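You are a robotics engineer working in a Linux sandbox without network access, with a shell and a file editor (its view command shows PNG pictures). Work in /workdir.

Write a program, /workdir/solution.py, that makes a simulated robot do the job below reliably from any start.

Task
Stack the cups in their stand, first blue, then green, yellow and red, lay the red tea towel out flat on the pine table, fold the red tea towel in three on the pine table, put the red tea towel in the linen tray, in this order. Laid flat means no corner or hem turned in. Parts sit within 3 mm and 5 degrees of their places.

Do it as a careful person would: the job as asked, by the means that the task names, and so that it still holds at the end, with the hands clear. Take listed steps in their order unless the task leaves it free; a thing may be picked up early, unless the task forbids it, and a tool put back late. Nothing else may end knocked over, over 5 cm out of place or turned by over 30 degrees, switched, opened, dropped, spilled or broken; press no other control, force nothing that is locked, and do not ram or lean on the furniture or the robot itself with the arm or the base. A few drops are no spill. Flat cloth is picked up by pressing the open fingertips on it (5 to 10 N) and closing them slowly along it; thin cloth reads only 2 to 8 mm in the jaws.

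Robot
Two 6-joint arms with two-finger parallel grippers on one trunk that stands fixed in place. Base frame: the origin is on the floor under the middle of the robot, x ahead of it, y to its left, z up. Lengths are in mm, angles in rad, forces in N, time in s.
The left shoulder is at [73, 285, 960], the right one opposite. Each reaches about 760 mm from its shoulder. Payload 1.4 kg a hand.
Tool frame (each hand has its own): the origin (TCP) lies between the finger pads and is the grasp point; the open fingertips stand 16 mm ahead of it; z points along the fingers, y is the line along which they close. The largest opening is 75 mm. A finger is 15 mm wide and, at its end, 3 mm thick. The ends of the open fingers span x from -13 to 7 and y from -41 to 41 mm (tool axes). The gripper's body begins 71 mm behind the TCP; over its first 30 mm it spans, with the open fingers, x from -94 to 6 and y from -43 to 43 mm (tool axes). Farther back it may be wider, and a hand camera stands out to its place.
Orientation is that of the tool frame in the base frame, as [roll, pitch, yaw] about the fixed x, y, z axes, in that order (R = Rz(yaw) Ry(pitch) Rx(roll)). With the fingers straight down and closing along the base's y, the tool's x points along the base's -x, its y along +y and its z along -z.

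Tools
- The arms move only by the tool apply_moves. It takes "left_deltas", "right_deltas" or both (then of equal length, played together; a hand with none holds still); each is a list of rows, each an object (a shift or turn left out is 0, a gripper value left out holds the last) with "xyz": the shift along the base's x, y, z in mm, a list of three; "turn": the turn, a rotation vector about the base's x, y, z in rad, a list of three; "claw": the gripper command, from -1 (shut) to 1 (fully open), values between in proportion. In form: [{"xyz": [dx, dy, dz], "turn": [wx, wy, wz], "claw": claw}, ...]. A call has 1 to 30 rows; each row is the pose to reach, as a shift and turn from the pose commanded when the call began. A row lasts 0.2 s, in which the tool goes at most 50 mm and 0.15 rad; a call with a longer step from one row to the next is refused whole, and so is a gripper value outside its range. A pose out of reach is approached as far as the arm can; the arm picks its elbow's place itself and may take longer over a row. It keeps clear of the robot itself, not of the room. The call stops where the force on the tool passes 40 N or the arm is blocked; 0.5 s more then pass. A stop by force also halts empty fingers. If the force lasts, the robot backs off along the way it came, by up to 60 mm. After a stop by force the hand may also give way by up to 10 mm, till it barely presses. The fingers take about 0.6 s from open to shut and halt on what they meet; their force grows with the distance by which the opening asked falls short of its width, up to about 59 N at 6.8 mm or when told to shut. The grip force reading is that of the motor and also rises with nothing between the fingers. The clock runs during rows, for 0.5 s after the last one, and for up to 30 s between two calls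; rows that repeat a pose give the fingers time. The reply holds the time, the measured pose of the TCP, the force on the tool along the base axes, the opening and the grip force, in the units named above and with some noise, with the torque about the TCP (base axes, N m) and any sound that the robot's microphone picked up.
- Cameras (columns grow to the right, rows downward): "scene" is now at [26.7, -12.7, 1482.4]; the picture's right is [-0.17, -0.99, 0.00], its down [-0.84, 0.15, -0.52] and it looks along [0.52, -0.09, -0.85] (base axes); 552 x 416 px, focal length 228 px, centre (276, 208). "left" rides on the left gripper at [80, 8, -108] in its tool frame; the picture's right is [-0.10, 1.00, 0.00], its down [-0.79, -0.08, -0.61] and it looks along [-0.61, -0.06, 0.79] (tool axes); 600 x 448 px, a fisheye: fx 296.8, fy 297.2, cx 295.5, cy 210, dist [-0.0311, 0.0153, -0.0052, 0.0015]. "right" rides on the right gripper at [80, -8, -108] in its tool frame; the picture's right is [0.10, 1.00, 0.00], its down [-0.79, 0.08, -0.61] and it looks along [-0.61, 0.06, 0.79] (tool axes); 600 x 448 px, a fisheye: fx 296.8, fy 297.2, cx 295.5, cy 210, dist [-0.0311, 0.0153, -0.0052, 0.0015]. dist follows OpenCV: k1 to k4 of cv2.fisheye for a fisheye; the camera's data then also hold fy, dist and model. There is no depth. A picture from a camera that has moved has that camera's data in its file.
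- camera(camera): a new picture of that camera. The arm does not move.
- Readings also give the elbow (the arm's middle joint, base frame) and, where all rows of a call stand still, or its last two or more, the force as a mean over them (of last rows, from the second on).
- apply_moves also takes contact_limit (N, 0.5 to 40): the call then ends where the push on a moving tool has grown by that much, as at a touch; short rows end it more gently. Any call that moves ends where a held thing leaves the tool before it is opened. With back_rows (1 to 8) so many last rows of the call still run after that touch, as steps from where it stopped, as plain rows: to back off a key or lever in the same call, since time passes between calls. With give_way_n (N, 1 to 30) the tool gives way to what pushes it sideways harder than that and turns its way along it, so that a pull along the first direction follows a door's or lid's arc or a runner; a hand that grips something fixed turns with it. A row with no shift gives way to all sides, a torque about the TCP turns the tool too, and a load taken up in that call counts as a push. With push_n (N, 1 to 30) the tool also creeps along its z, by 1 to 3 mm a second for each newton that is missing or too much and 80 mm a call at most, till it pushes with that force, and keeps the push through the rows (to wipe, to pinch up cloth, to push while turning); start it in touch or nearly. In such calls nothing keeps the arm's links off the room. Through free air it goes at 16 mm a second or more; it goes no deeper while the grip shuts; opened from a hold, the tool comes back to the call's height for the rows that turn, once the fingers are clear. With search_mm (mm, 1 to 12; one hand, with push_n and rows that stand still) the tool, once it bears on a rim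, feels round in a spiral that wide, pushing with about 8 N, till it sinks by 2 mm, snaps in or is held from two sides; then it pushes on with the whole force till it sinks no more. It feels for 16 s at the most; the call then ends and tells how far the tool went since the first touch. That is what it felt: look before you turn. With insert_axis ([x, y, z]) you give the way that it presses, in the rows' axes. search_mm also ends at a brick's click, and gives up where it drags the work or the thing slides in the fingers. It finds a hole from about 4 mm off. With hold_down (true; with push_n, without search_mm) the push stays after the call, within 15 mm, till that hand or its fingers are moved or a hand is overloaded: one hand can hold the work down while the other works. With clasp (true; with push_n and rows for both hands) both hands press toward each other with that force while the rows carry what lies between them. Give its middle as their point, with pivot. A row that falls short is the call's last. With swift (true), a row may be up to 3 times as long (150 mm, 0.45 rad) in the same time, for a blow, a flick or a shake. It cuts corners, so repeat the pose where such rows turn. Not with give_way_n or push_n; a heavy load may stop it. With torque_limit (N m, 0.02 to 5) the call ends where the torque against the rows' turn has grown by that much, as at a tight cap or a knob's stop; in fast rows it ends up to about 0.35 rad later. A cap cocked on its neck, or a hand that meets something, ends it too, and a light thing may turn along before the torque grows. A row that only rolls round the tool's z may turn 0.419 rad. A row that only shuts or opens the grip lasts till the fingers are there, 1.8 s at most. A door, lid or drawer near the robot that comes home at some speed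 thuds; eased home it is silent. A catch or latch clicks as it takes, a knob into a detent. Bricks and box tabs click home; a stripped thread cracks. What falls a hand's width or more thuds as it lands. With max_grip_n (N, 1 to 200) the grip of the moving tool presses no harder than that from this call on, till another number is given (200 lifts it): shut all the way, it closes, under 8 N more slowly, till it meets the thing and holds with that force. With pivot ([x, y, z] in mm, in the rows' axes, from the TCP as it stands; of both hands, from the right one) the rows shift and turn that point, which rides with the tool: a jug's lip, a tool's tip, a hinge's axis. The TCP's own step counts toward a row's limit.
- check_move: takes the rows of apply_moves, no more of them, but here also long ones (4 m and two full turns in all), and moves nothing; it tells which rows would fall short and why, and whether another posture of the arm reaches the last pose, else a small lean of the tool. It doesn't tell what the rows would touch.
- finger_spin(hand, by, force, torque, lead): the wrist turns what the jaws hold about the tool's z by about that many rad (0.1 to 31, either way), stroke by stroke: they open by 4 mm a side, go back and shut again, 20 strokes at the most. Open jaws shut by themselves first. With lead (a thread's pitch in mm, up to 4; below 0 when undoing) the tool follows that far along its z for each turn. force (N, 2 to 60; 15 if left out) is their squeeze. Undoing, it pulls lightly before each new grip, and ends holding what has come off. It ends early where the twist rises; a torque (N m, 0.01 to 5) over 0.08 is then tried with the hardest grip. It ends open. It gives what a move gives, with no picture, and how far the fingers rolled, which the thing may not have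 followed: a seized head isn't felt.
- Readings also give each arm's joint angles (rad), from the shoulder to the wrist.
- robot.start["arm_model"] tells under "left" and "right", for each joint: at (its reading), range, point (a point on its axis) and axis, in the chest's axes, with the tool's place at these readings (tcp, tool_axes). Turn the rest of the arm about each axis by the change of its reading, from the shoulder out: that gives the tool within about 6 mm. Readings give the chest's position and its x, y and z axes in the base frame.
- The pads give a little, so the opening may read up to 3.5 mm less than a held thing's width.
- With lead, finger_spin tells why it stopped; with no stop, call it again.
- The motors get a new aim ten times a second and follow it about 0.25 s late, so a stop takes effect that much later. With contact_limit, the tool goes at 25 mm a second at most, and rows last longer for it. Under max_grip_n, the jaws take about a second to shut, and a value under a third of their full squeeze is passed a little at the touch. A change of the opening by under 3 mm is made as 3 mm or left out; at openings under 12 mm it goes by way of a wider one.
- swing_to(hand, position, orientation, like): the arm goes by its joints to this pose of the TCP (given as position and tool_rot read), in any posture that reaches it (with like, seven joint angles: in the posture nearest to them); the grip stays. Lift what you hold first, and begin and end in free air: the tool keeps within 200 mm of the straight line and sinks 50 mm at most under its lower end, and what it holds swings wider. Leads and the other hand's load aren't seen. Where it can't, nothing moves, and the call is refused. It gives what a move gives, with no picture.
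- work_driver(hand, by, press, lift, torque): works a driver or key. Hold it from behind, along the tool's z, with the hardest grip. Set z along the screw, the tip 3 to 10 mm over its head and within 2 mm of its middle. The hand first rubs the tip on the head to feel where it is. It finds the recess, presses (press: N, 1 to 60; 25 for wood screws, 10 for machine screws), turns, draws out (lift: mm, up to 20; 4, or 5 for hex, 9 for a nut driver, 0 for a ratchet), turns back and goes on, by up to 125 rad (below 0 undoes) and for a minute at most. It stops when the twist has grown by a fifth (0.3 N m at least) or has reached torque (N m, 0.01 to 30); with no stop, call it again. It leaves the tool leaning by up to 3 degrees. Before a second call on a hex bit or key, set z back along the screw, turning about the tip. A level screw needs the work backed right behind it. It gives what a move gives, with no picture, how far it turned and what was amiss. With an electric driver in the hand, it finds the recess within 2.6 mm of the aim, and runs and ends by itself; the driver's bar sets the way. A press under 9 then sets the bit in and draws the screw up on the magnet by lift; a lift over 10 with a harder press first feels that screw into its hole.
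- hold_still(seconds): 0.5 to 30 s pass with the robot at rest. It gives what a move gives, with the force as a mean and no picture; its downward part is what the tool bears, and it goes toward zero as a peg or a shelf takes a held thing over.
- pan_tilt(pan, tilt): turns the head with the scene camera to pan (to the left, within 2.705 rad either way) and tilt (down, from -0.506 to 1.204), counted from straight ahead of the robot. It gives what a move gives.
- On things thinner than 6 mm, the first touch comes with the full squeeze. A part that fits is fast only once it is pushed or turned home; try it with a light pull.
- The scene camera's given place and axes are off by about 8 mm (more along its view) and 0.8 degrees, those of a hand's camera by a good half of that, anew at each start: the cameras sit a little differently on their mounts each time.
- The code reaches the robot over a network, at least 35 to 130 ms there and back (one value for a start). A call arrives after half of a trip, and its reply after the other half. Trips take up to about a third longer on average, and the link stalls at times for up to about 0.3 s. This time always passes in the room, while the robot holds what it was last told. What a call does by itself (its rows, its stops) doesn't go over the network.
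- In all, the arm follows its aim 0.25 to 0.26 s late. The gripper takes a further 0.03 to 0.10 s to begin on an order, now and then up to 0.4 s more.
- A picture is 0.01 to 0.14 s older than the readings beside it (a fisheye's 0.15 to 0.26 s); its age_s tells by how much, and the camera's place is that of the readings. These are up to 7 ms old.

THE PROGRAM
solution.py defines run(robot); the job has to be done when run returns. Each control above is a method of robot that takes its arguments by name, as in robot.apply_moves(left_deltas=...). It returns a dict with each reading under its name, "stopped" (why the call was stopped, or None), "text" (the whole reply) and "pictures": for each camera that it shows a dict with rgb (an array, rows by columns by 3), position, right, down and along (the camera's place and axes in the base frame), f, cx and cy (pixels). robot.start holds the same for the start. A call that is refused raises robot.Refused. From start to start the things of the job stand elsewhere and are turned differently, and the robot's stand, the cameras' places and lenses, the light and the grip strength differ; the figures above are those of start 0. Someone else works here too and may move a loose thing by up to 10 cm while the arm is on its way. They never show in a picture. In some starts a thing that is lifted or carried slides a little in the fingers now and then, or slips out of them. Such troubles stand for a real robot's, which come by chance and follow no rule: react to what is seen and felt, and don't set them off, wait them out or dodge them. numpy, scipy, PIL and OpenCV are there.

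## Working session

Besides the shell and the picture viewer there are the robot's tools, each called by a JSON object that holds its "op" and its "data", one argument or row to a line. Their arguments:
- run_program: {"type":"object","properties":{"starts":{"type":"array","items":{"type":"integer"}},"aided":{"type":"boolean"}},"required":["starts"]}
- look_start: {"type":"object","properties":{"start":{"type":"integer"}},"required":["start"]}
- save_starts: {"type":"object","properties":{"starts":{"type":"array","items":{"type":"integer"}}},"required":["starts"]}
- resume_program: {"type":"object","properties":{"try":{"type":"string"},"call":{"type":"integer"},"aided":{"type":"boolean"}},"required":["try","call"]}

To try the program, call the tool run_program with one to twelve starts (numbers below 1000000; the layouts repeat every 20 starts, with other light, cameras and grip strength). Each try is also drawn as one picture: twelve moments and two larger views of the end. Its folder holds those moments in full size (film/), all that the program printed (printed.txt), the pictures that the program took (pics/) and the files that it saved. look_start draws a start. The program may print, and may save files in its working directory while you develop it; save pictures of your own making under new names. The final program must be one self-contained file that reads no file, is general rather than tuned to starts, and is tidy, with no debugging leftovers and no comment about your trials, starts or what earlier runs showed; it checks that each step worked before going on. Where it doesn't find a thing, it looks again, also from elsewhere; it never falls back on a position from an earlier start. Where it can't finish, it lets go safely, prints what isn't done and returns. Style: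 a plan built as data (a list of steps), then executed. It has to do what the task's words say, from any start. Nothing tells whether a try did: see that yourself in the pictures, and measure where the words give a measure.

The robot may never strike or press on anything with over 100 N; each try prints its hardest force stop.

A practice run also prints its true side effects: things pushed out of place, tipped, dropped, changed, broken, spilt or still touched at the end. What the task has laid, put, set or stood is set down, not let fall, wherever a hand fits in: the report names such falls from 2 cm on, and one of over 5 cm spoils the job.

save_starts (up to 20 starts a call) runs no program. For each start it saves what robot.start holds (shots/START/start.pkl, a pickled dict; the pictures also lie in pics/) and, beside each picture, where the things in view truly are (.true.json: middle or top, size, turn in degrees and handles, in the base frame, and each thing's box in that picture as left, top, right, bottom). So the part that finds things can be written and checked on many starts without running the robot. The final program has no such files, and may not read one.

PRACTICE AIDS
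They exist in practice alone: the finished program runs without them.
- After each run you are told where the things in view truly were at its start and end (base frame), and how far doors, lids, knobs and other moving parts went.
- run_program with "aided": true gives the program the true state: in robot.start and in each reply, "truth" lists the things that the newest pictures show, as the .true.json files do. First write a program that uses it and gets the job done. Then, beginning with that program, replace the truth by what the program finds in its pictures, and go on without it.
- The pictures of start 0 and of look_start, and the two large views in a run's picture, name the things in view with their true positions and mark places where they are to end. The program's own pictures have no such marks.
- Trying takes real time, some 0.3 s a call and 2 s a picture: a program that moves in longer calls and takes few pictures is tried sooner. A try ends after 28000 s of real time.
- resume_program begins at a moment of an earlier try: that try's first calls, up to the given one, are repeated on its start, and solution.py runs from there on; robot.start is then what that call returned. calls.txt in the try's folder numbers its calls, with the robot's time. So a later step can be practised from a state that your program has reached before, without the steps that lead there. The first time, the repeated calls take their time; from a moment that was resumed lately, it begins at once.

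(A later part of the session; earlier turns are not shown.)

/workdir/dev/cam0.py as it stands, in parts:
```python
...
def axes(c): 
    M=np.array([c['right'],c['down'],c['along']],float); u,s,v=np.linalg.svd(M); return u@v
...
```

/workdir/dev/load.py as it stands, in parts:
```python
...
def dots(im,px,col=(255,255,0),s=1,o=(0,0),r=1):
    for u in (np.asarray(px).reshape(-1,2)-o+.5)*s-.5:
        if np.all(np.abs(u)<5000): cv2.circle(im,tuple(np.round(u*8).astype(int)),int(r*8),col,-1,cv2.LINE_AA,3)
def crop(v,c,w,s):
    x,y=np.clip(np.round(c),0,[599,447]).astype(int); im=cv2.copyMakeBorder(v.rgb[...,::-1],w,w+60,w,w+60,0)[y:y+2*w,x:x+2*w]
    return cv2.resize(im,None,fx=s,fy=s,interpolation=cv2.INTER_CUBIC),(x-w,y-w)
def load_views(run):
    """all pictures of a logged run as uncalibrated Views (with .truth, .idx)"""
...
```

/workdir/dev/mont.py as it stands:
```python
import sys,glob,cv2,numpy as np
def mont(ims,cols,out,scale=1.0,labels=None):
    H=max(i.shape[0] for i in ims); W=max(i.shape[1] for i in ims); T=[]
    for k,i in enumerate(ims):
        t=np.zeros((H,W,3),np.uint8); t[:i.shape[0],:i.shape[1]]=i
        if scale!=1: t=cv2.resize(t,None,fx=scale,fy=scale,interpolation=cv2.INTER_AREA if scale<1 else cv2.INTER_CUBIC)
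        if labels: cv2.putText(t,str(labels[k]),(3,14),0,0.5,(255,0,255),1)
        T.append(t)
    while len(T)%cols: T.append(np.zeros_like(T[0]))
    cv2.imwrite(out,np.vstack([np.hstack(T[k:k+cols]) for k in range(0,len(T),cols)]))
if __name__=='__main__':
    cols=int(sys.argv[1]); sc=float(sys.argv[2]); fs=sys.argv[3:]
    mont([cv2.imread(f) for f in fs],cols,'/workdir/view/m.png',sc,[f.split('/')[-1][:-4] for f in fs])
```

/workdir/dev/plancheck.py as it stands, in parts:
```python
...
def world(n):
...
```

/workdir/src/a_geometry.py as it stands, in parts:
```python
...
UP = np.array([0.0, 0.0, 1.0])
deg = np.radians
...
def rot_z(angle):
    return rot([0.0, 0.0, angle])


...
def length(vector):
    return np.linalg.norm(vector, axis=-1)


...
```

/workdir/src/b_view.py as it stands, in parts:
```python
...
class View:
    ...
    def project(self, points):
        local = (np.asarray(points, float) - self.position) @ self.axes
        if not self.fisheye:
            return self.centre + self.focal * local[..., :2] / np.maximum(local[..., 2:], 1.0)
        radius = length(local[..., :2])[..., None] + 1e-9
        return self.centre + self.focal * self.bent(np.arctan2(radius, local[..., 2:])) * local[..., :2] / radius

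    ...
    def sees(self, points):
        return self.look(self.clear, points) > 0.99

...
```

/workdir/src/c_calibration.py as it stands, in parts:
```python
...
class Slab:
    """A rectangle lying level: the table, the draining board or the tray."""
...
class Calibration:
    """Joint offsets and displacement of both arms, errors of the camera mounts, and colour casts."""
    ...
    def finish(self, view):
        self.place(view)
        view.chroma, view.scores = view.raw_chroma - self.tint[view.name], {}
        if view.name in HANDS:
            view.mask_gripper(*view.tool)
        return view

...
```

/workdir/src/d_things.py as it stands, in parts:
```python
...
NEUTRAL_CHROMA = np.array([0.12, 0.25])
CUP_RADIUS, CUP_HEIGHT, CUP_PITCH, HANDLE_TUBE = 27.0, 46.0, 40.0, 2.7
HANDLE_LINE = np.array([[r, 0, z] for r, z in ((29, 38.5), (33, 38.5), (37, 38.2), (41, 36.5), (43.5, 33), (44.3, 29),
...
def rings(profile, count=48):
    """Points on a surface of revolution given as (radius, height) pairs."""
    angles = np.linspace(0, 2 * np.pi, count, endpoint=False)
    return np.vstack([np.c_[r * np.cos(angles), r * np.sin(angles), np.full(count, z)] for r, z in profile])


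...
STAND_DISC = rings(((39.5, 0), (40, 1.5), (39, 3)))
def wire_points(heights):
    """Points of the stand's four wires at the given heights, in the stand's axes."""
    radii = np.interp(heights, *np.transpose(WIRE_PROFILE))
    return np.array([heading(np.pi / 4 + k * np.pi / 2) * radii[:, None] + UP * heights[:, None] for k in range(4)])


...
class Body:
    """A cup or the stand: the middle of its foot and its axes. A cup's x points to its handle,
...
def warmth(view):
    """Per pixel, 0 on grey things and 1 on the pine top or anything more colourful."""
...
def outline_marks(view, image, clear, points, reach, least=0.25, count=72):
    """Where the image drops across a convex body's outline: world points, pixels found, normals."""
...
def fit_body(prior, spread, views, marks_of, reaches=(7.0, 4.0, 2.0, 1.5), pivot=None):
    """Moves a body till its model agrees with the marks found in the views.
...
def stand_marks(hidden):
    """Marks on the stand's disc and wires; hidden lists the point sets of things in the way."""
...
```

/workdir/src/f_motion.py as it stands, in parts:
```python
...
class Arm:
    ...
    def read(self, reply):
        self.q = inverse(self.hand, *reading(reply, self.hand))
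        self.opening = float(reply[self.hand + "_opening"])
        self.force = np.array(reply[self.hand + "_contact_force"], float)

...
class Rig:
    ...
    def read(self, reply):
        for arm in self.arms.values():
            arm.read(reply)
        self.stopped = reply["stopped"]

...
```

{"op": "run_program", "data": {
  "starts": [9,5]
}}

```text
start 9: the program ran to its end; ended at 218 s after 140 calls; force stops 0; side effects: none; picture: runs/011_start9/film.png
truly, at the start (base frame, mm): wire cup stand middle [539.0, -207.0, 815.0], turned -79.0 degrees; stacking cup middle [617.0, -365.0, 763.0], turned -149.0 degrees; stacking cup middle [279.0, -212.0, 763.0], turned -41.0 degrees; stacking cup middle [371.0, -215.0, 766.0], turned 134.0 degrees; stacking cup middle [294.0, -393.0, 771.0], turned 155.0 degrees; red tea towel middle [443.0, -34.0, 761.0], its own corners [[472.0, 60.0, 741.0], [373.0, -61.0, 742.0], [386.0, -118.0, 759.0], [523.0, -18.0, 741.0]], 21% lying open; pine table top [465.0, 30.0, 740.0], turned -90.0 degrees; linen tray top [430.0, 395.0, 746.0], turned -90.0 degrees; draining board middle [344.0, -333.0, 744.0], turned -84.0 degrees; linen tray middle [430.0, 395.0, 757.0], turned -90.0 degrees
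truly, at the end (base frame, mm): wire cup stand middle [539.0, -207.0, 815.0], turned -80.0 degrees; stacking cup middle [528.0, -209.0, 769.0], turned -171.0 degrees; stacking cup middle [526.0, -209.0, 808.0], turned -171.0 degrees; stacking cup middle [526.0, -210.0, 847.0], turned -173.0 degrees; stacking cup middle [525.0, -209.0, 886.0], turned -175.0 degrees; red tea towel middle [443.0, -34.0, 761.0], its own corners [[472.0, 60.0, 741.0], [373.0, -61.0, 742.0], [386.0, -118.0, 759.0], [523.0, -18.0, 741.0]], 21% lying open; pine table top [465.0, 30.0, 740.0], turned -90.0 degrees; linen tray top [430.0, 395.0, 746.0], turned -90.0 degrees; draining board middle [344.0, -333.0, 744.0], turned -84.0 degrees; linen tray middle [430.0, 395.0, 757.0], turned -90.0 degrees; door lever middle [139.0, 822.0, 1021.0], turned to -0.0 degrees (shut 0.0, open 40.0)
truly, parts that move: door lever turns from 0 (shut) to 40 (open) degrees: -0 at the start, -0 to -0 on the way, -0 at the end
499.2 -210.7  921.6] y-173 t0.7 m0.00 [ 502.1 -209.5  921.3] y-173 t0.8 m0.94 [ 538.9 -208.1  742.8] y7 t1.1 m0.97 [ 542.3 -207.4  742.7] y10 t1.0 m1.00
99 both yellow [ 542.1 -210.3  898.7] y-171 t0.5 m0.00 [ 543.1 -210.1  898.3] y-171 t0.3 m0.94 [ 542.3 -207.4  742.7] y10 t1.0 m1.00 [ 540.2 -208.   742.8] y9 t1.1 m1.00
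101 both yellow [ 544.6 -208.1  898.7] y-172 t0.2 m0.00 [ 544.8 -207.9  899. ] y-172 t0.4 m0.94 [ 540.2 -208.   742.8] y9 t1.1 m1.00 [ 541.9 -206.4  742.7] y10 t1.0 m0.90
102 in 126.0 [0.1 0.7 1.9] [0.7 0.9 0.4]
103 both yellow [ 543.9 -205.4  870.4] y-170 t0.3 m0.00 [ 544.1 -205.1  870.4] y-170 t0.2 m0.79 [ 541.9 -206.4  742.7] y10 t1.0 m0.90 [ 539.  -208.3  742.9] y7 t1.0 m1.13
104 in 79.0 [2.4 1.  4.3] [ 0.4 -0.6  2.1]
105 both yellow [ 542.9 -206.9  826.4] y-173 t0.4 m0.00 [ 547.6 -205.5  830.7] y-173 t3.4 m0.77 [ 539.  -208.3  742.9] y7 t1.0 m1.13 [ 538.6 -206.1  742.4] y5 t0.9 m1.08
108 see yellow [ 538.6 -206.1  823. ] y-175 t0.0 m0.00 [ 546.3 -205.1  822.1] y-175 t1.4 m0.88
108 stack red 2 []
110 see red [ 300.4 -399.2  748. ] y156 t0.6 m0.97 [ 298.2 -398.3  753.3] y156 t1.0 m0.78
113 grip 53.3
115 down 53.3 [1.  0.2 5.1]
118 see red [ 392.1 -376.4  748. ] y142 t0.0 m0.00 [ 391.5 -377.1  752.7] y142 t0.9 m0.83
118 stack red 2 []
120 see red [ 391.9 -377.3  752.7] y142 t0.0 m0.83 [ 394.8 -377.   749.1] y142 t1.0 m0.99
122 see red [ 395.2 -377.   749.1] y142 t0.0 m0.99 [ 395.8 -379.   749. ] y142 t2.2 m0.83
125 pinch 5.0 [45.   0.1 29.7]
128 both red [ 497.4 -208.9  917.5] y-175 t1.3 m0.00 [ 502.2 -208.   919.4] y-175 t1.4 m0.94 [ 538.6 -206.1  742.4] y5 t0.9 m1.08 [ 538.7 -204.7  743.5] y5 t0.8 m1.00
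130 both red [ 537.2 -207.4  900. ] y-176 t0.7 m0.00 [ 538.9 -206.9  899.3] y-176 t0.4 m0.94 [ 538.7 -204.7  743.5] y5 t0.8 m1.00 [ 538.  -206.4  743.5] y6 t0.8 m1.40
132 both red [ 542.1 -206.3  900.6] y-174 t0.3 m0.00 [ 542.8 -206.4  900.7] y-174 t0.6 m0.94 [ 538.  -206.4  743.5] y6 t0.8 m1.40 [ 538.1 -205.5  743.5] y8 t1.0 m1.27
133 in 126.0 [ 1.9 -0.9  1.3] [0.4 1.4 1.7]
134 both red [ 542.3 -207.2  871. ] y-172 t0.4 m0.00 [ 542.3 -207.3  870.8] y-172 t0.8 m0.84 [ 538.1 -205.5  743.5] y8 t1.0 m1.27 [ 537.4 -207.6  742.9] y5 t0.7 m1.05
135 in 119.0 [2.6 0.5 3.3] [ 0.5 -1.3  1.2]
136 both red [ 542.  -206.3  866. ] y-175 t1.0 m0.00 [ 543.4 -206.6  871.2] y-175 t4.3 m0.87 [ 537.4 -207.6  742.9] y5 t0.7 m1.05 [ 537.6 -206.   742.7] y1 t0.6 m1.00
139 see red [ 537.6 -206.   863. ] y-179 t0.0 m0.00 [ 542.2 -206.   863. ] y-179 t1.5 m0.69

start 5: the program ran to its end; ended at 252 s after 161 calls; force stops 0; side effects: none; picture: runs/011_start5/film.png
truly, at the start (base frame, mm): wire cup stand middle [583.0, -280.0, 815.0], turned -154.0 degrees; stacking cup middle [470.0, -340.0, 763.0], turned 113.0 degrees; stacking cup middle [522.0, -453.0, 763.0], turned 26.0 degrees; stacking cup middle [347.0, -243.0, 771.0], turned -148.0 degrees; stacking cup middle [355.0, -410.0, 771.0], turned 168.0 degrees; red tea towel middle [482.0, -101.0, 759.0], its own corners [[526.0, -6.0, 745.0], [411.0, -110.0, 742.0], [418.0, -186.0, 750.0], [580.0, -92.0, 741.0]], 24% lying open; linen tray top [430.0, 295.0, 746.0], turned -90.0 degrees; draining board middle [358.0, -326.0, 744.0], turned -98.0 degrees; linen tray middle [430.0, 295.0, 757.0], turned -90.0 degrees
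truly, at the end (base frame, mm): wire cup stand middle [583.0, -280.0, 815.0], turned -154.0 degrees; stacking cup middle [573.0, -285.0, 769.0], turned -155.0 degrees; stacking cup middle [572.0, -285.0, 808.0], turned -156.0 degrees; stacking cup middle [571.0, -285.0, 847.0], turned -157.0 degrees; stacking cup middle [571.0, -285.0, 886.0], turned -158.0 degrees; red tea towel middle [482.0, -101.0, 759.0], its own corners [[526.0, -6.0, 745.0], [411.0, -110.0, 742.0], [418.0, -186.0, 750.0], [580.0, -92.0, 741.0]], 24% lying open; pine table top [464.0, -70.0, 740.0], turned -90.0 degrees; linen tray top [430.0, 295.0, 746.0], turned -90.0 degrees; draining board middle [358.0, -326.0, 744.0], turned -98.0 degrees; door lever middle [139.0, 722.0, 1021.0], turned to -0.0 degrees (shut 0.0, open 40.0); linen tray middle [430.0, 295.0, 757.0], turned -90.0 degrees
truly, parts that move: door lever turns from 0 (shut) to 40 (open) degrees: -0 at the start, -0 to -0 on the way, -0 at the end
 t0.4 m0.00 [ 550.4 -292.3  923. ] y-159 t0.6 m0.94 [ 583.2 -280.   745.8] y21 t0.8 m1.06 [ 581.3 -283.1  745.8] y22 t0.9 m1.20
119 both yellow [ 582.  -281.2  906.3] y-157 t0.2 m0.00 [ 583.3 -281.1  906.3] y-157 t0.5 m0.94 [ 581.3 -283.1  745.8] y22 t0.9 m1.20 [ 579.3 -283.9  745.9] y26 t1.0 m0.87
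121 both yellow [ 581.3 -281.3  899.9] y-154 t0.2 m0.00 [ 581.4 -280.9  899.8] y-154 t0.5 m0.94 [ 579.3 -283.9  745.9] y26 t1.0 m0.87 [ 578.9 -284.6  745.9] y24 t1.0 m1.10
122 in 126.0 [1.8 1.9 4.8] [ 0.8 -0.4  1.6]
123 both yellow [ 582.9 -281.   877.3] y-156 t1.0 m0.00 [ 583.2 -280.8  877.5] y-156 t1.5 m0.94 [ 578.9 -284.6  745.9] y24 t1.0 m1.10 [ 580.7 -280.7  745.8] y23 t0.9 m1.03
124 in 79.0 [3.4 0.7 5.9] [ 0.8 -0.1  1.5]
125 both yellow [ 586.  -279.4  831.8] y-157 t1.4 m0.00 [ 585.3 -276.3  833.6] y-157 t2.3 m0.71 [ 580.7 -280.7  745.8] y23 t0.9 m1.03 [ 582.2 -280.6  745.8] y18 t0.7 m1.11
128 see yellow [ 582.2 -280.6  823. ] y-162 t0.0 m0.00 [ 588.2 -280.4  824.6] y-162 t2.8 m0.62
128 stack red 2 []
130 see red [ 333.7 -478.6  749.6] y122 t0.0 m0.90 [ 332.1 -478.6  749.7] y122 t1.3 m0.90
133 grip 53.3
135 down 53.3 [ 3.6 -0.7  8.9]
138 see red [ 335.2 -478.   740. ] y122 t0.0 m0.00 [ 337.4 -480.8  749.1] y122 t1.3 m0.83
138 stack red 2 []
140 see red [ 337.9 -480.8  749. ] y122 t0.0 m0.83 [ 340.7 -480.6  746.6] y122 t1.5 m1.00
142 see red [ 341.1 -480.2  746.6] y122 t0.0 m1.00 [ 340.9 -481.3  746.5] y122 t2.3 m0.93
146 pinch 5.2 [46.1  2.7 28.6]
149 both red [ 547.3 -294.9  927.1] y-162 t0.5 m0.00 [ 550.3 -293.   925.4] y-162 t0.6 m0.94 [ 582.2 -280.6  745.8] y18 t0.7 m1.11 [ 583.7 -279.4  745.8] y20 t0.9 m0.50
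151 both red [ 580.6 -282.1  902.8] y-161 t0.9 m0.00 [ 582.5 -281.6  903. ] y-161 t0.5 m0.97 [ 583.7 -279.4  745.8] y20 t0.9 m0.50 [ 580.8 -280.7  745.9] y22 t0.7 m0.83
153 both red [ 585.8 -278.6  903.9] y-158 t0.7 m0.00 [ 586.4 -277.9  903.9] y-158 t1.2 m0.97 [ 580.8 -280.7  745.9] y22 t0.7 m0.83 [ 580.7 -282.4  745.9] y24 t0.7 m0.77
154 in 126.0 [ 2.4 -0.   3.3] [ 1.1 -0.3  1.3]
155 both red [ 585.2 -282.   875.8] y-157 t0.7 m0.00 [ 585.3 -282.2  874.9] y-157 t0.7 m0.90 [ 580.7 -282.4  745.9] y24 t0.7 m0.77 [ 580.9 -284.2  747.1] y19 t0.6 m0.92
156 in 119.0 [5.  3.1 4.3] [ 2.6  0.2 -0.6]
157 both red [ 587.7 -279.9  871.6] y-160 t1.4 m0.00 [ 588.3 -279.9  872.9] y-160 t2.2 m0.77 [ 580.9 -284.2  747.1] y19 t0.6 m0.92 [ 580.5 -283.2  747.6] y16 t0.7 m0.97
160 see red [ 580.5 -283.2  863. ] y-164 t0.0 m0.00 [ 585.3 -282.9  864.7] y-164 t6.2 m0.50
```

```bash
cd /workdir; head -42 runs/011_start9/printed.txt | cut -c1-200; ls runs/011_start9/*.jpg | xargs -n1 basename | tr '\n' ' '; cd runs/011_start9; python3 ../../dev/mont.py 3 0.8 t120_see.jpg t122_see.jpg t128_both.jpg t132_both.jpg t136_both.jpg t139_see.jpg
```

```text
26 blue [ 622.5 -362.1  740.4] y-152 t2.1 m0.99
26 green [ 268.4 -207.1  743.8] y-40 t0.4 m1.00
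26 yellow [ 376.  -224.3  745.1] y138 t7.9 m0.96
26 red [ 300.4 -399.2  748. ] y156 t0.6 m0.97
26 stand [ 536.4 -208.3  744.5] y12 t1.0 m1.05 80.0 26640
26 stack blue 2 ['green', 'yellow']
28 see green [ 268.4 -207.1  743.8] y-40 t0.4 m1.00 [ 269.1 -207.6  746.5] y-40 t2.0 m0.84
30 grip 53.3
32 down 53.3 [ 0.3 -0.6  6.2]
35 see green [312.8 -76.3 740. ] y-113 t0.0 m0.00 [310.5 -73.1 746.8] y-114 t2.3 m0.76
35 stack blue 2 ['yellow']
37 see yellow [ 376.  -224.3  745.1] y138 t7.9 m0.96 [ 374.1 -227.5  750.9] y139 t14.8 m0.78
40 grip 53.3
42 down 53.3 [0.5 0.2 5.2]
45 see yellow [ 392.2 -336.4  748. ] y149 t0.0 m0.00 [ 391.3 -338.1  751.9] y149 t1.4 m0.75
45 stack blue 2 []
47 see blue [ 622.5 -362.1  740.4] y-152 t2.1 m0.99 [ 626.  -364.   738.9] y-152 t0.5 m0.99
49 see blue [ 626.1 -364.   738.9] y-152 t0.0 m0.99 [ 630.4 -361.5  740.8] y-152 t2.0 m0.83
52 pinch 5.0 [45.3 -0.7 28.5]
55 both blue [ 495.6 -216.2  921.3] y-168 t1.2 m0.00 [ 499.3 -215.4  920.7] y-168 t0.7 m0.94 [ 536.4 -208.3  744.5] y12 t1.0 m1.05 [ 534.6 -209.   746.7] y10 t0.9 m1.35
57 both blue [ 534.2 -208.8  901.9] y-169 t0.9 m0.00 [ 535.6 -208.4  902.1] y-169 t0.5 m0.94 [ 534.6 -209.   746.7] y10 t0.9 m1.35 [ 536.9 -208.   746.7] y10 t0.9 m1.30
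59 both blue [ 539.3 -206.2  902.4] y-170 t0.3 m0.00 [ 540.3 -206.   902. ] y-170 t0.7 m0.94 [ 536.9 -208.   746.7] y10 t0.9 m1.30 [ 538.  -207.3  745. ] y11 t1.0 m1.38
60 in 126.0 [3.  0.8 2.6] [-0.1 -0.2  1.7]
61 both blue [ 542.9 -204.8  874. ] y-169 t0.6 m0.00 [ 542.9 -205.   874.6] y-169 t1.5 m0.88 [ 538.  -207.3  745. ] y11 t1.0 m1.38 [ 538.5 -206.9  743.4] y11 t0.9 m1.08
62 in -1.0 [5.3 1.5 5.5] [-0.5  0.1  0. ]
63 both blue [ 544.6 -205.5  749.2] y-170 t1.5 m0.00 [ 543.7 -203.3  747.7] y-170 t0.9 m0.72 [ 538.5 -206.9  743.4] y11 t0.9 m1.08 [ 539.7 -207.4  743. ] y10 t1.0 m0.91
66 see blue [ 539.7 -207.4  743. ] y-170 t0.0 m0.00 [ 542.2 -205.2  744.1] y-170 t0.3 m0.85
66 stack green 2 []
68 see green [311.1 -73.8 746.8] y-114 t0.0 m0.76 [312.7 -76.8 743.7] y-113 t1.7 m0.89
70 see green [313.3 -76.7 743.7] y-113 t0.0 m0.89 [316.4 -73.5 742.4] y-114 t1.8 m0.76
73 pinch 5.0 [45.9 -0.8 28.6]
76 both green [ 500.5 -213.2  921.1] y-170 t0.9 m0.00 [ 502.7 -212.7  919.7] y-170 t0.4 m0.94 [ 539.7 -207.4  743. ] y10 t1.0 m0.91 [ 537.2 -210.7  743.1] y9 t1.1 m1.13
78 both green [ 536.4 -208.6  900.6] y-170 t0.5 m0.00 [ 537.5 -208.3  902.1] y-170 t1.1 m0.94 [ 537.2 -210.7  743.1] y9 t1.1 m1.13 [ 536.3 -209.1  743.1] y9 t1.2 m1.27
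80 both green [ 540.  -209.4  899. ] y-171 t0.4 m0.00 [ 540.7 -209.1  899.2] y-171 t1.1 m0.94 [ 536.3 -209.1  743.1] y9 t1.2 m1.27 [ 530.4 -209.2  743.2] y10 t1.3 m1.27
81 in 126.0 [5.7 0.6 6.2] [1.6 0.  0.4]
82 both green [ 539.3 -207.4  876.4] y-170 t1.2 m0.00 [ 539.1 -207.5  876.2] y-170 t0.7 m0.94 [ 530.4 -209.2  743.2] y10 t1.3 m1.27 [ 535.8 -208.4  744.1] y9 t1.1 m1.12
83 in 39.0 [4.6 0.2 4. ] [1.6 0.4 0.1]
84 both green [ 541.6 -208.1  787.9] y-171 t1.0 m0.00 [ 543.7 -208.6  792.1] y-171 t3.2 m0.53 [ 535.8 -208.4  744.1] y9 t1.1 m1.12 [ 538.9 -208.1  742.8] y7 t1.1 m0.97
87 see green [ 538.9 -208.1  783. ] y-173 t0.0 m0.00 [ 543.7 -206.3  782.6] y-173 t0.4 m0.82
87 stack yellow 2 []
89 see yellow [ 391.8 -338.   751.9] y149 t0.0 m0.75 [ 394.4 -337.6  749. ] y149 t1.4 m0.99
91 see yellow [ 395.  -337.7  749. ] y149 t0.0 m0.99 [ 394.8 -339.6  748.9] y149 t1.1 m0.80
t028_see.jpg t035_see.jpg t037_see.jpg t045_see.jpg t047_see.jpg t049_see.jpg t055_both.jpg t057_both.jpg t059_both.jpg t061_both.jpg t063_both.jpg t066_see.jpg t068_see.jpg t070_see.jpg t076_both.jpg t078_both.jpg t080_both.jpg t082_both.jpg t084_both.jpg t087_see.jpg t089_see.jpg t091_see.jpg t097_both.jpg t099_both.jpg t101_both.jpg t103_both.jpg t105_both.jpg t108_see.jpg t110_see.jpg t118_see.jpg t120_see.jpg t122_see.jpg t128_both.jpg t130_both.jpg t132_both.jpg t134_both.jpg t136_both.jpg t139_see.jpg 
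```

View /workdir/view/m.png

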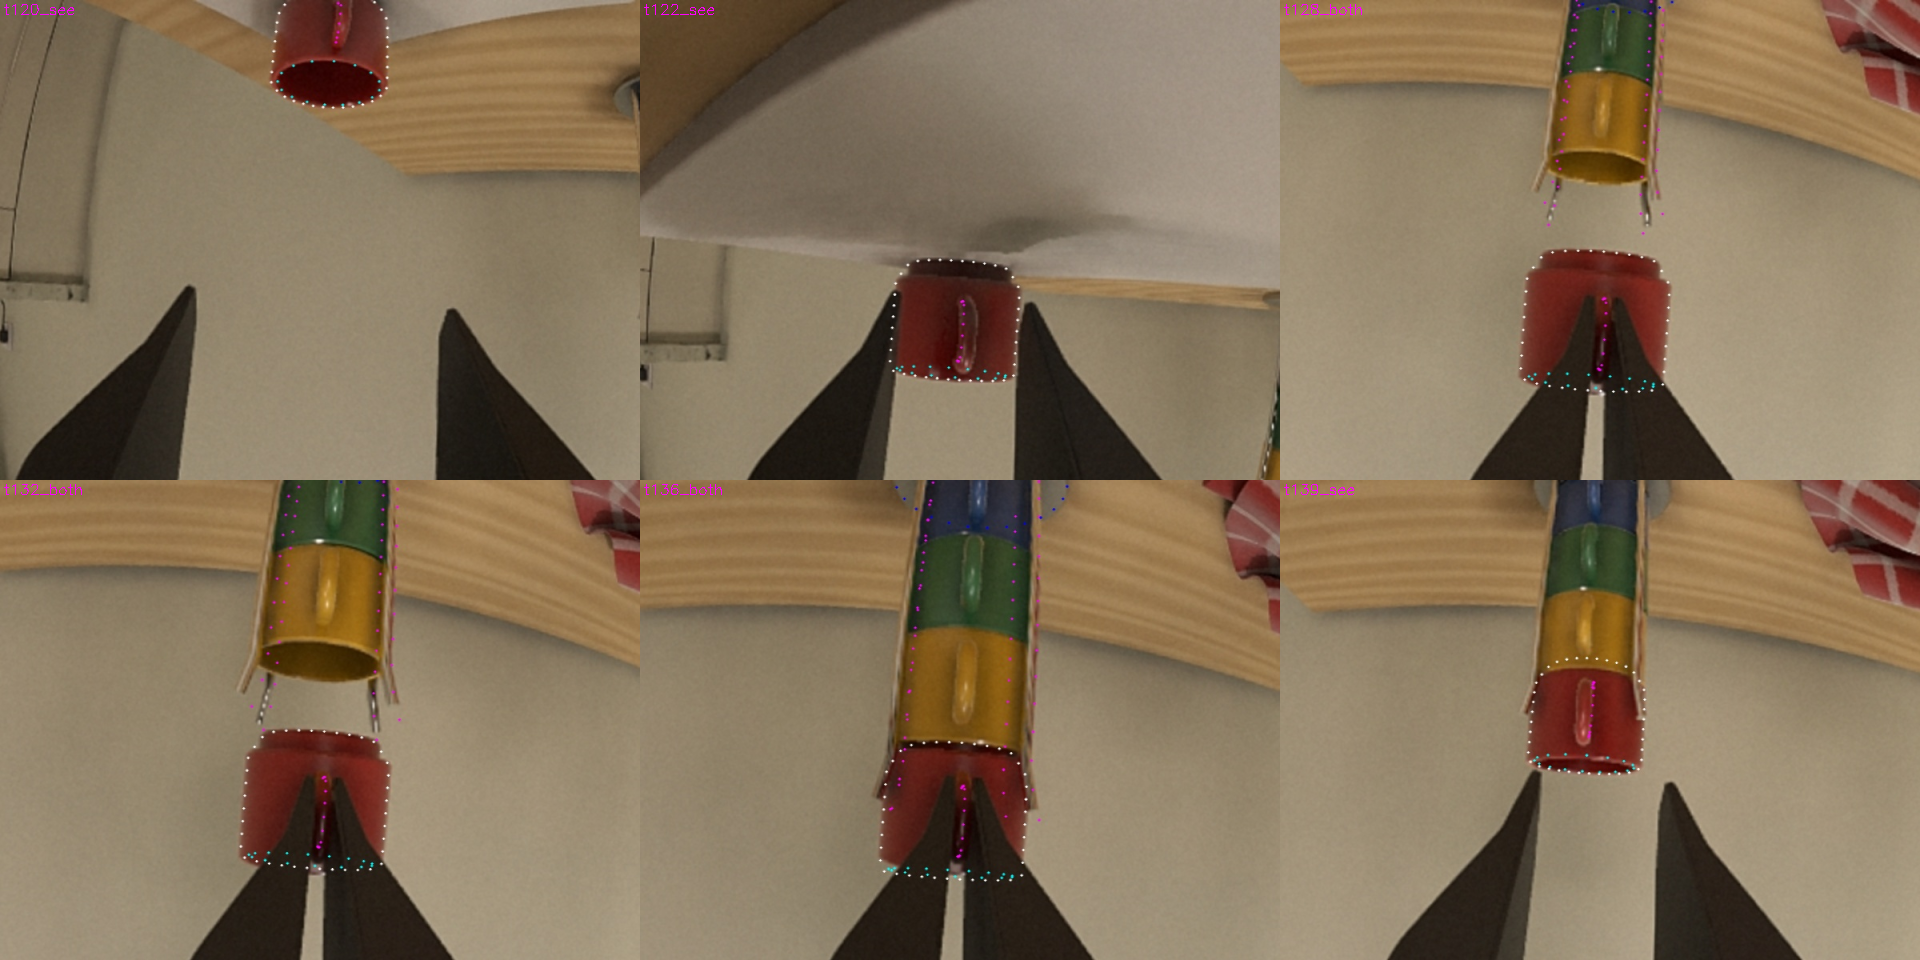

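```bash
cd /workdir; cat >> dev/load.py <<'EOF'
def cal_views(run):
    log,V=load_views(run); cal=Calibration(); c,t=pickle.load(open('/workdir/runs/%s/cal2.pkl'%run,'rb')); cal.__dict__.update(c)
    for v in V: cal.finish(v)
    return log,{v.idx:v for v in V},cal,Slab(**t)
EOF
cat > /tmp/t9.py <<'EOF'
exec(open('/workdir/dev/load.py').read())
log,V,cal,table=cal_views('011_start9'); ims=[]
st=Body(np.array([538.,-207.5,742.]),rot_z(deg(11)))
for i in (55,59,63,66):
    v=V[i]; im,o=crop(v,v.project(st.world([0,0,85])),125,4); im=im[:,260:740].copy(); o=(o[0]+65,o[1])
    dots(im,v.project(st.world(wire_points(np.arange(151,0,-14.)))),(255,0,255),4,o); dots(im,v.project(st.world(STAND_DISC[48:96:2])),(255,0,0),4,o); ims.append(im)
mont(ims,4,'view/m.png')
EOF
python3 /tmp/t9.py
```

```text
(no output)
```

View /workdir/view/m.png

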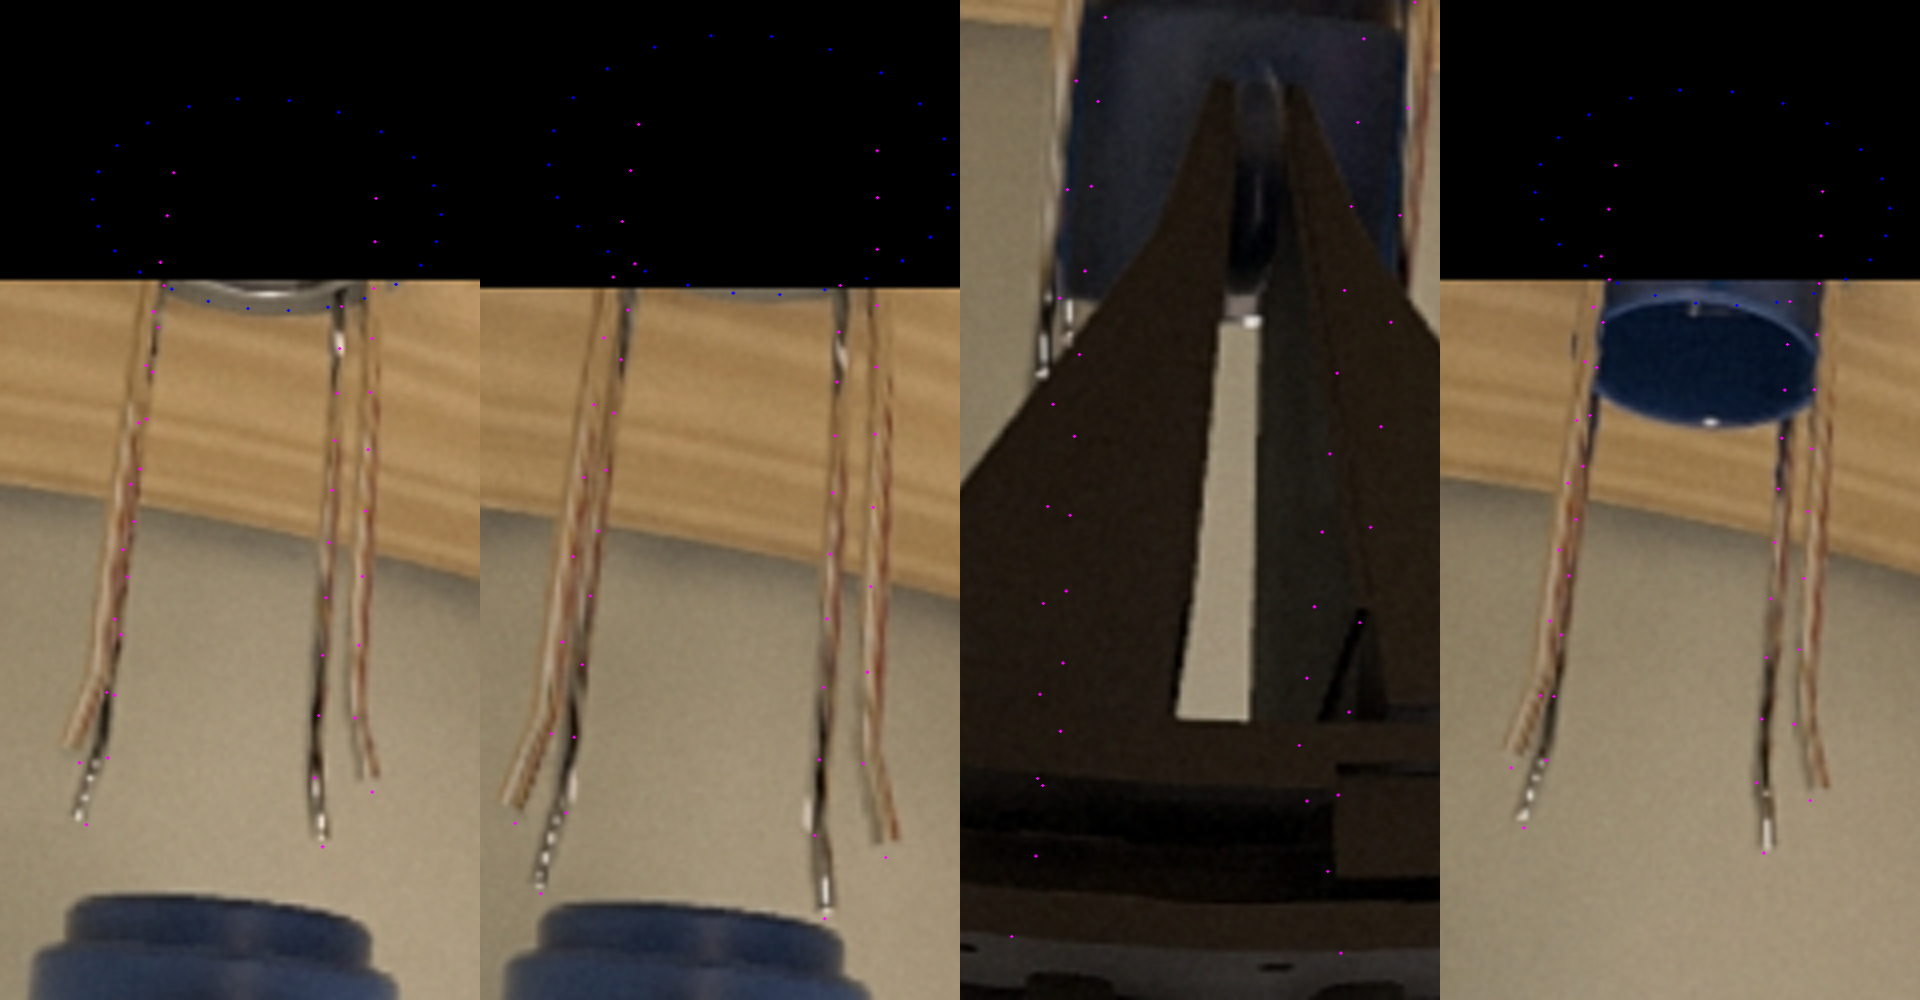

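```bash
cd /workdir; cat > /tmp/t9.py <<'EOF'
exec(open('/workdir/dev/load.py').read())
ims=[]
for run,p,yaw in (('011_start5',(583,-280),26),('011_start9',(539,-207),11)):
  log,V,cal,table=cal_views(run); st=Body(np.array([*p,740.]),rot_z(deg(yaw)))
  vs=sorted([v for v in V.values() if v.fisheye and v.idx<26 and v.sees(st.world(STAND_DISC)).mean()>.99],key=lambda v:length(v.position-st.position))[:3]
  for v in vs:
    b=fit_body(st,np.r_[5,5,5,.005,.005,1e-4],[v],lambda v,b,r:outline_marks(v,1-warmth(v),v.clear,b.world(STAND_DISC),r),(10,5,3,2))
    g=np.dstack(np.meshgrid(np.arange(-50,50,.2),np.arange(-50,50,.2),3.)); px=v.project(b.world(g)).astype(np.float32)
    im=cv2.remap(v.rgb[...,::-1].copy(),px,None,cv2.INTER_CUBIC); im=np.clip(im*1.4,0,255).astype(np.uint8)
    for r in (30,34,40): dots(im,(rings(((r,0),),24)[:,:2]+50)*5,(0,0,255))
    ims.append(im); print(b.position,length(v.position-b.position))
mont(ims,3,'view/m.png')
EOF
python3 /tmp/t9.py
```

```text
[ 581.18 -279.29  743.86] 409.00806336284467
[ 584.31 -278.27  744.1 ] 413.36222338312086
[ 581.3  -279.68  744.99] 424.97204044413667
[ 538.19 -206.74  740.55] 398.83611556666216
[ 540.58 -206.24  740.07] 417.81754918591025
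[ 543.58 -203.68  738.68] 545.3864265048746
```

View /workdir/view/m.png

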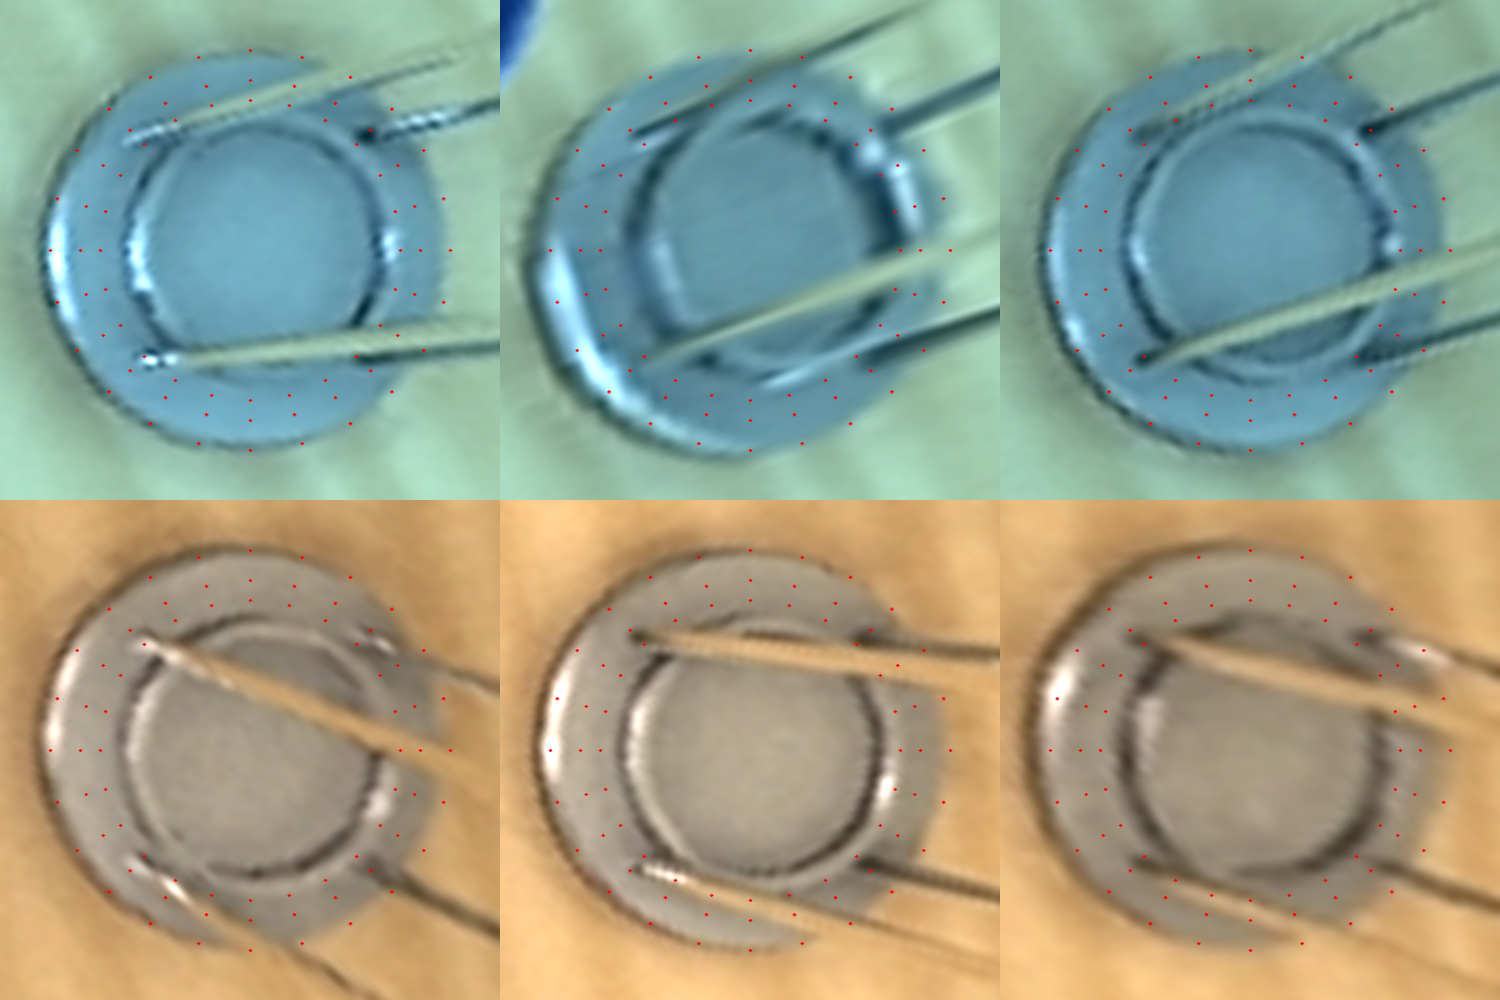

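```bash
cd /workdir; sed -i 's/^STAND_RADIUS, STAND_FLOOR, STAND_HEIGHT, WIRE_RADIUS = .*/STAND_RADIUS, STAND_FLOOR, STAND_HEIGHT, WIRE_RADIUS = 40.0, 6.0, 151.0, 2.0/; s/^WIRE_PROFILE = .*/WIRE_PROFILE = ((6.0, 32.0), (135.0, 32.0), (151.0, 36.5))/; s/27.0, 46.0, 40.0, 2.7/27.0, 46.0, 39.0, 2.7/; s/^STAND_DISC = .*/STAND_DISC = rings(((39.5, 0), (40, 1), (40, 4), (38, 6)))/' src/d_things.py
cat > /tmp/t9.py <<'EOF'
exec(open('/workdir/dev/load.py').read())
ims=[]
for run,p,yaw in (('011_start5',(583,-280),26),('011_start9',(539,-207),11)):
  log,V,cal,table=cal_views(run); st=Body(np.array([*p,742.]),rot_z(deg(yaw)))
  idx=[int(l.split()[0]) for l in open('runs/%s/printed.txt'%run) if ' both blue' in l]
  for i in idx[:4:2]:
    v=V[i]; b=fit_body(st,np.r_[4,4,2,.01,.01,.03],[v],stand_marks([]),(4,3,2,1.5),150*UP); print(b.position,np.degrees(b.yaw),b.world(150*UP))
    im,o=crop(v,v.project(b.world([0,0,125])),60,8); im=im[:720].copy()
    P=b.world(wire_points(np.arange(151,0,-4.))); 
    for s in (-2,2): dots(im,v.project(P+s*v.axes[:,0]),(255,0,255),8,o)
    ims.append(im)
mont(ims,2,'view/m.png')
EOF
python3 /tmp/t9.py
```

```text
[ 583.82 -283.15  742.15] 24.527249308087132 [ 583.53 -282.79  892.14]
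[ 585.77 -280.23  741.55] 22.27662785391517 [ 585.6  -279.76  891.55]
[ 540.99 -207.28  739.34] 10.43675785992462 [ 542.04 -207.24  889.34]
[ 539.6  -207.49  741.06] 11.123479669495548 [ 540.03 -207.12  891.06]
```

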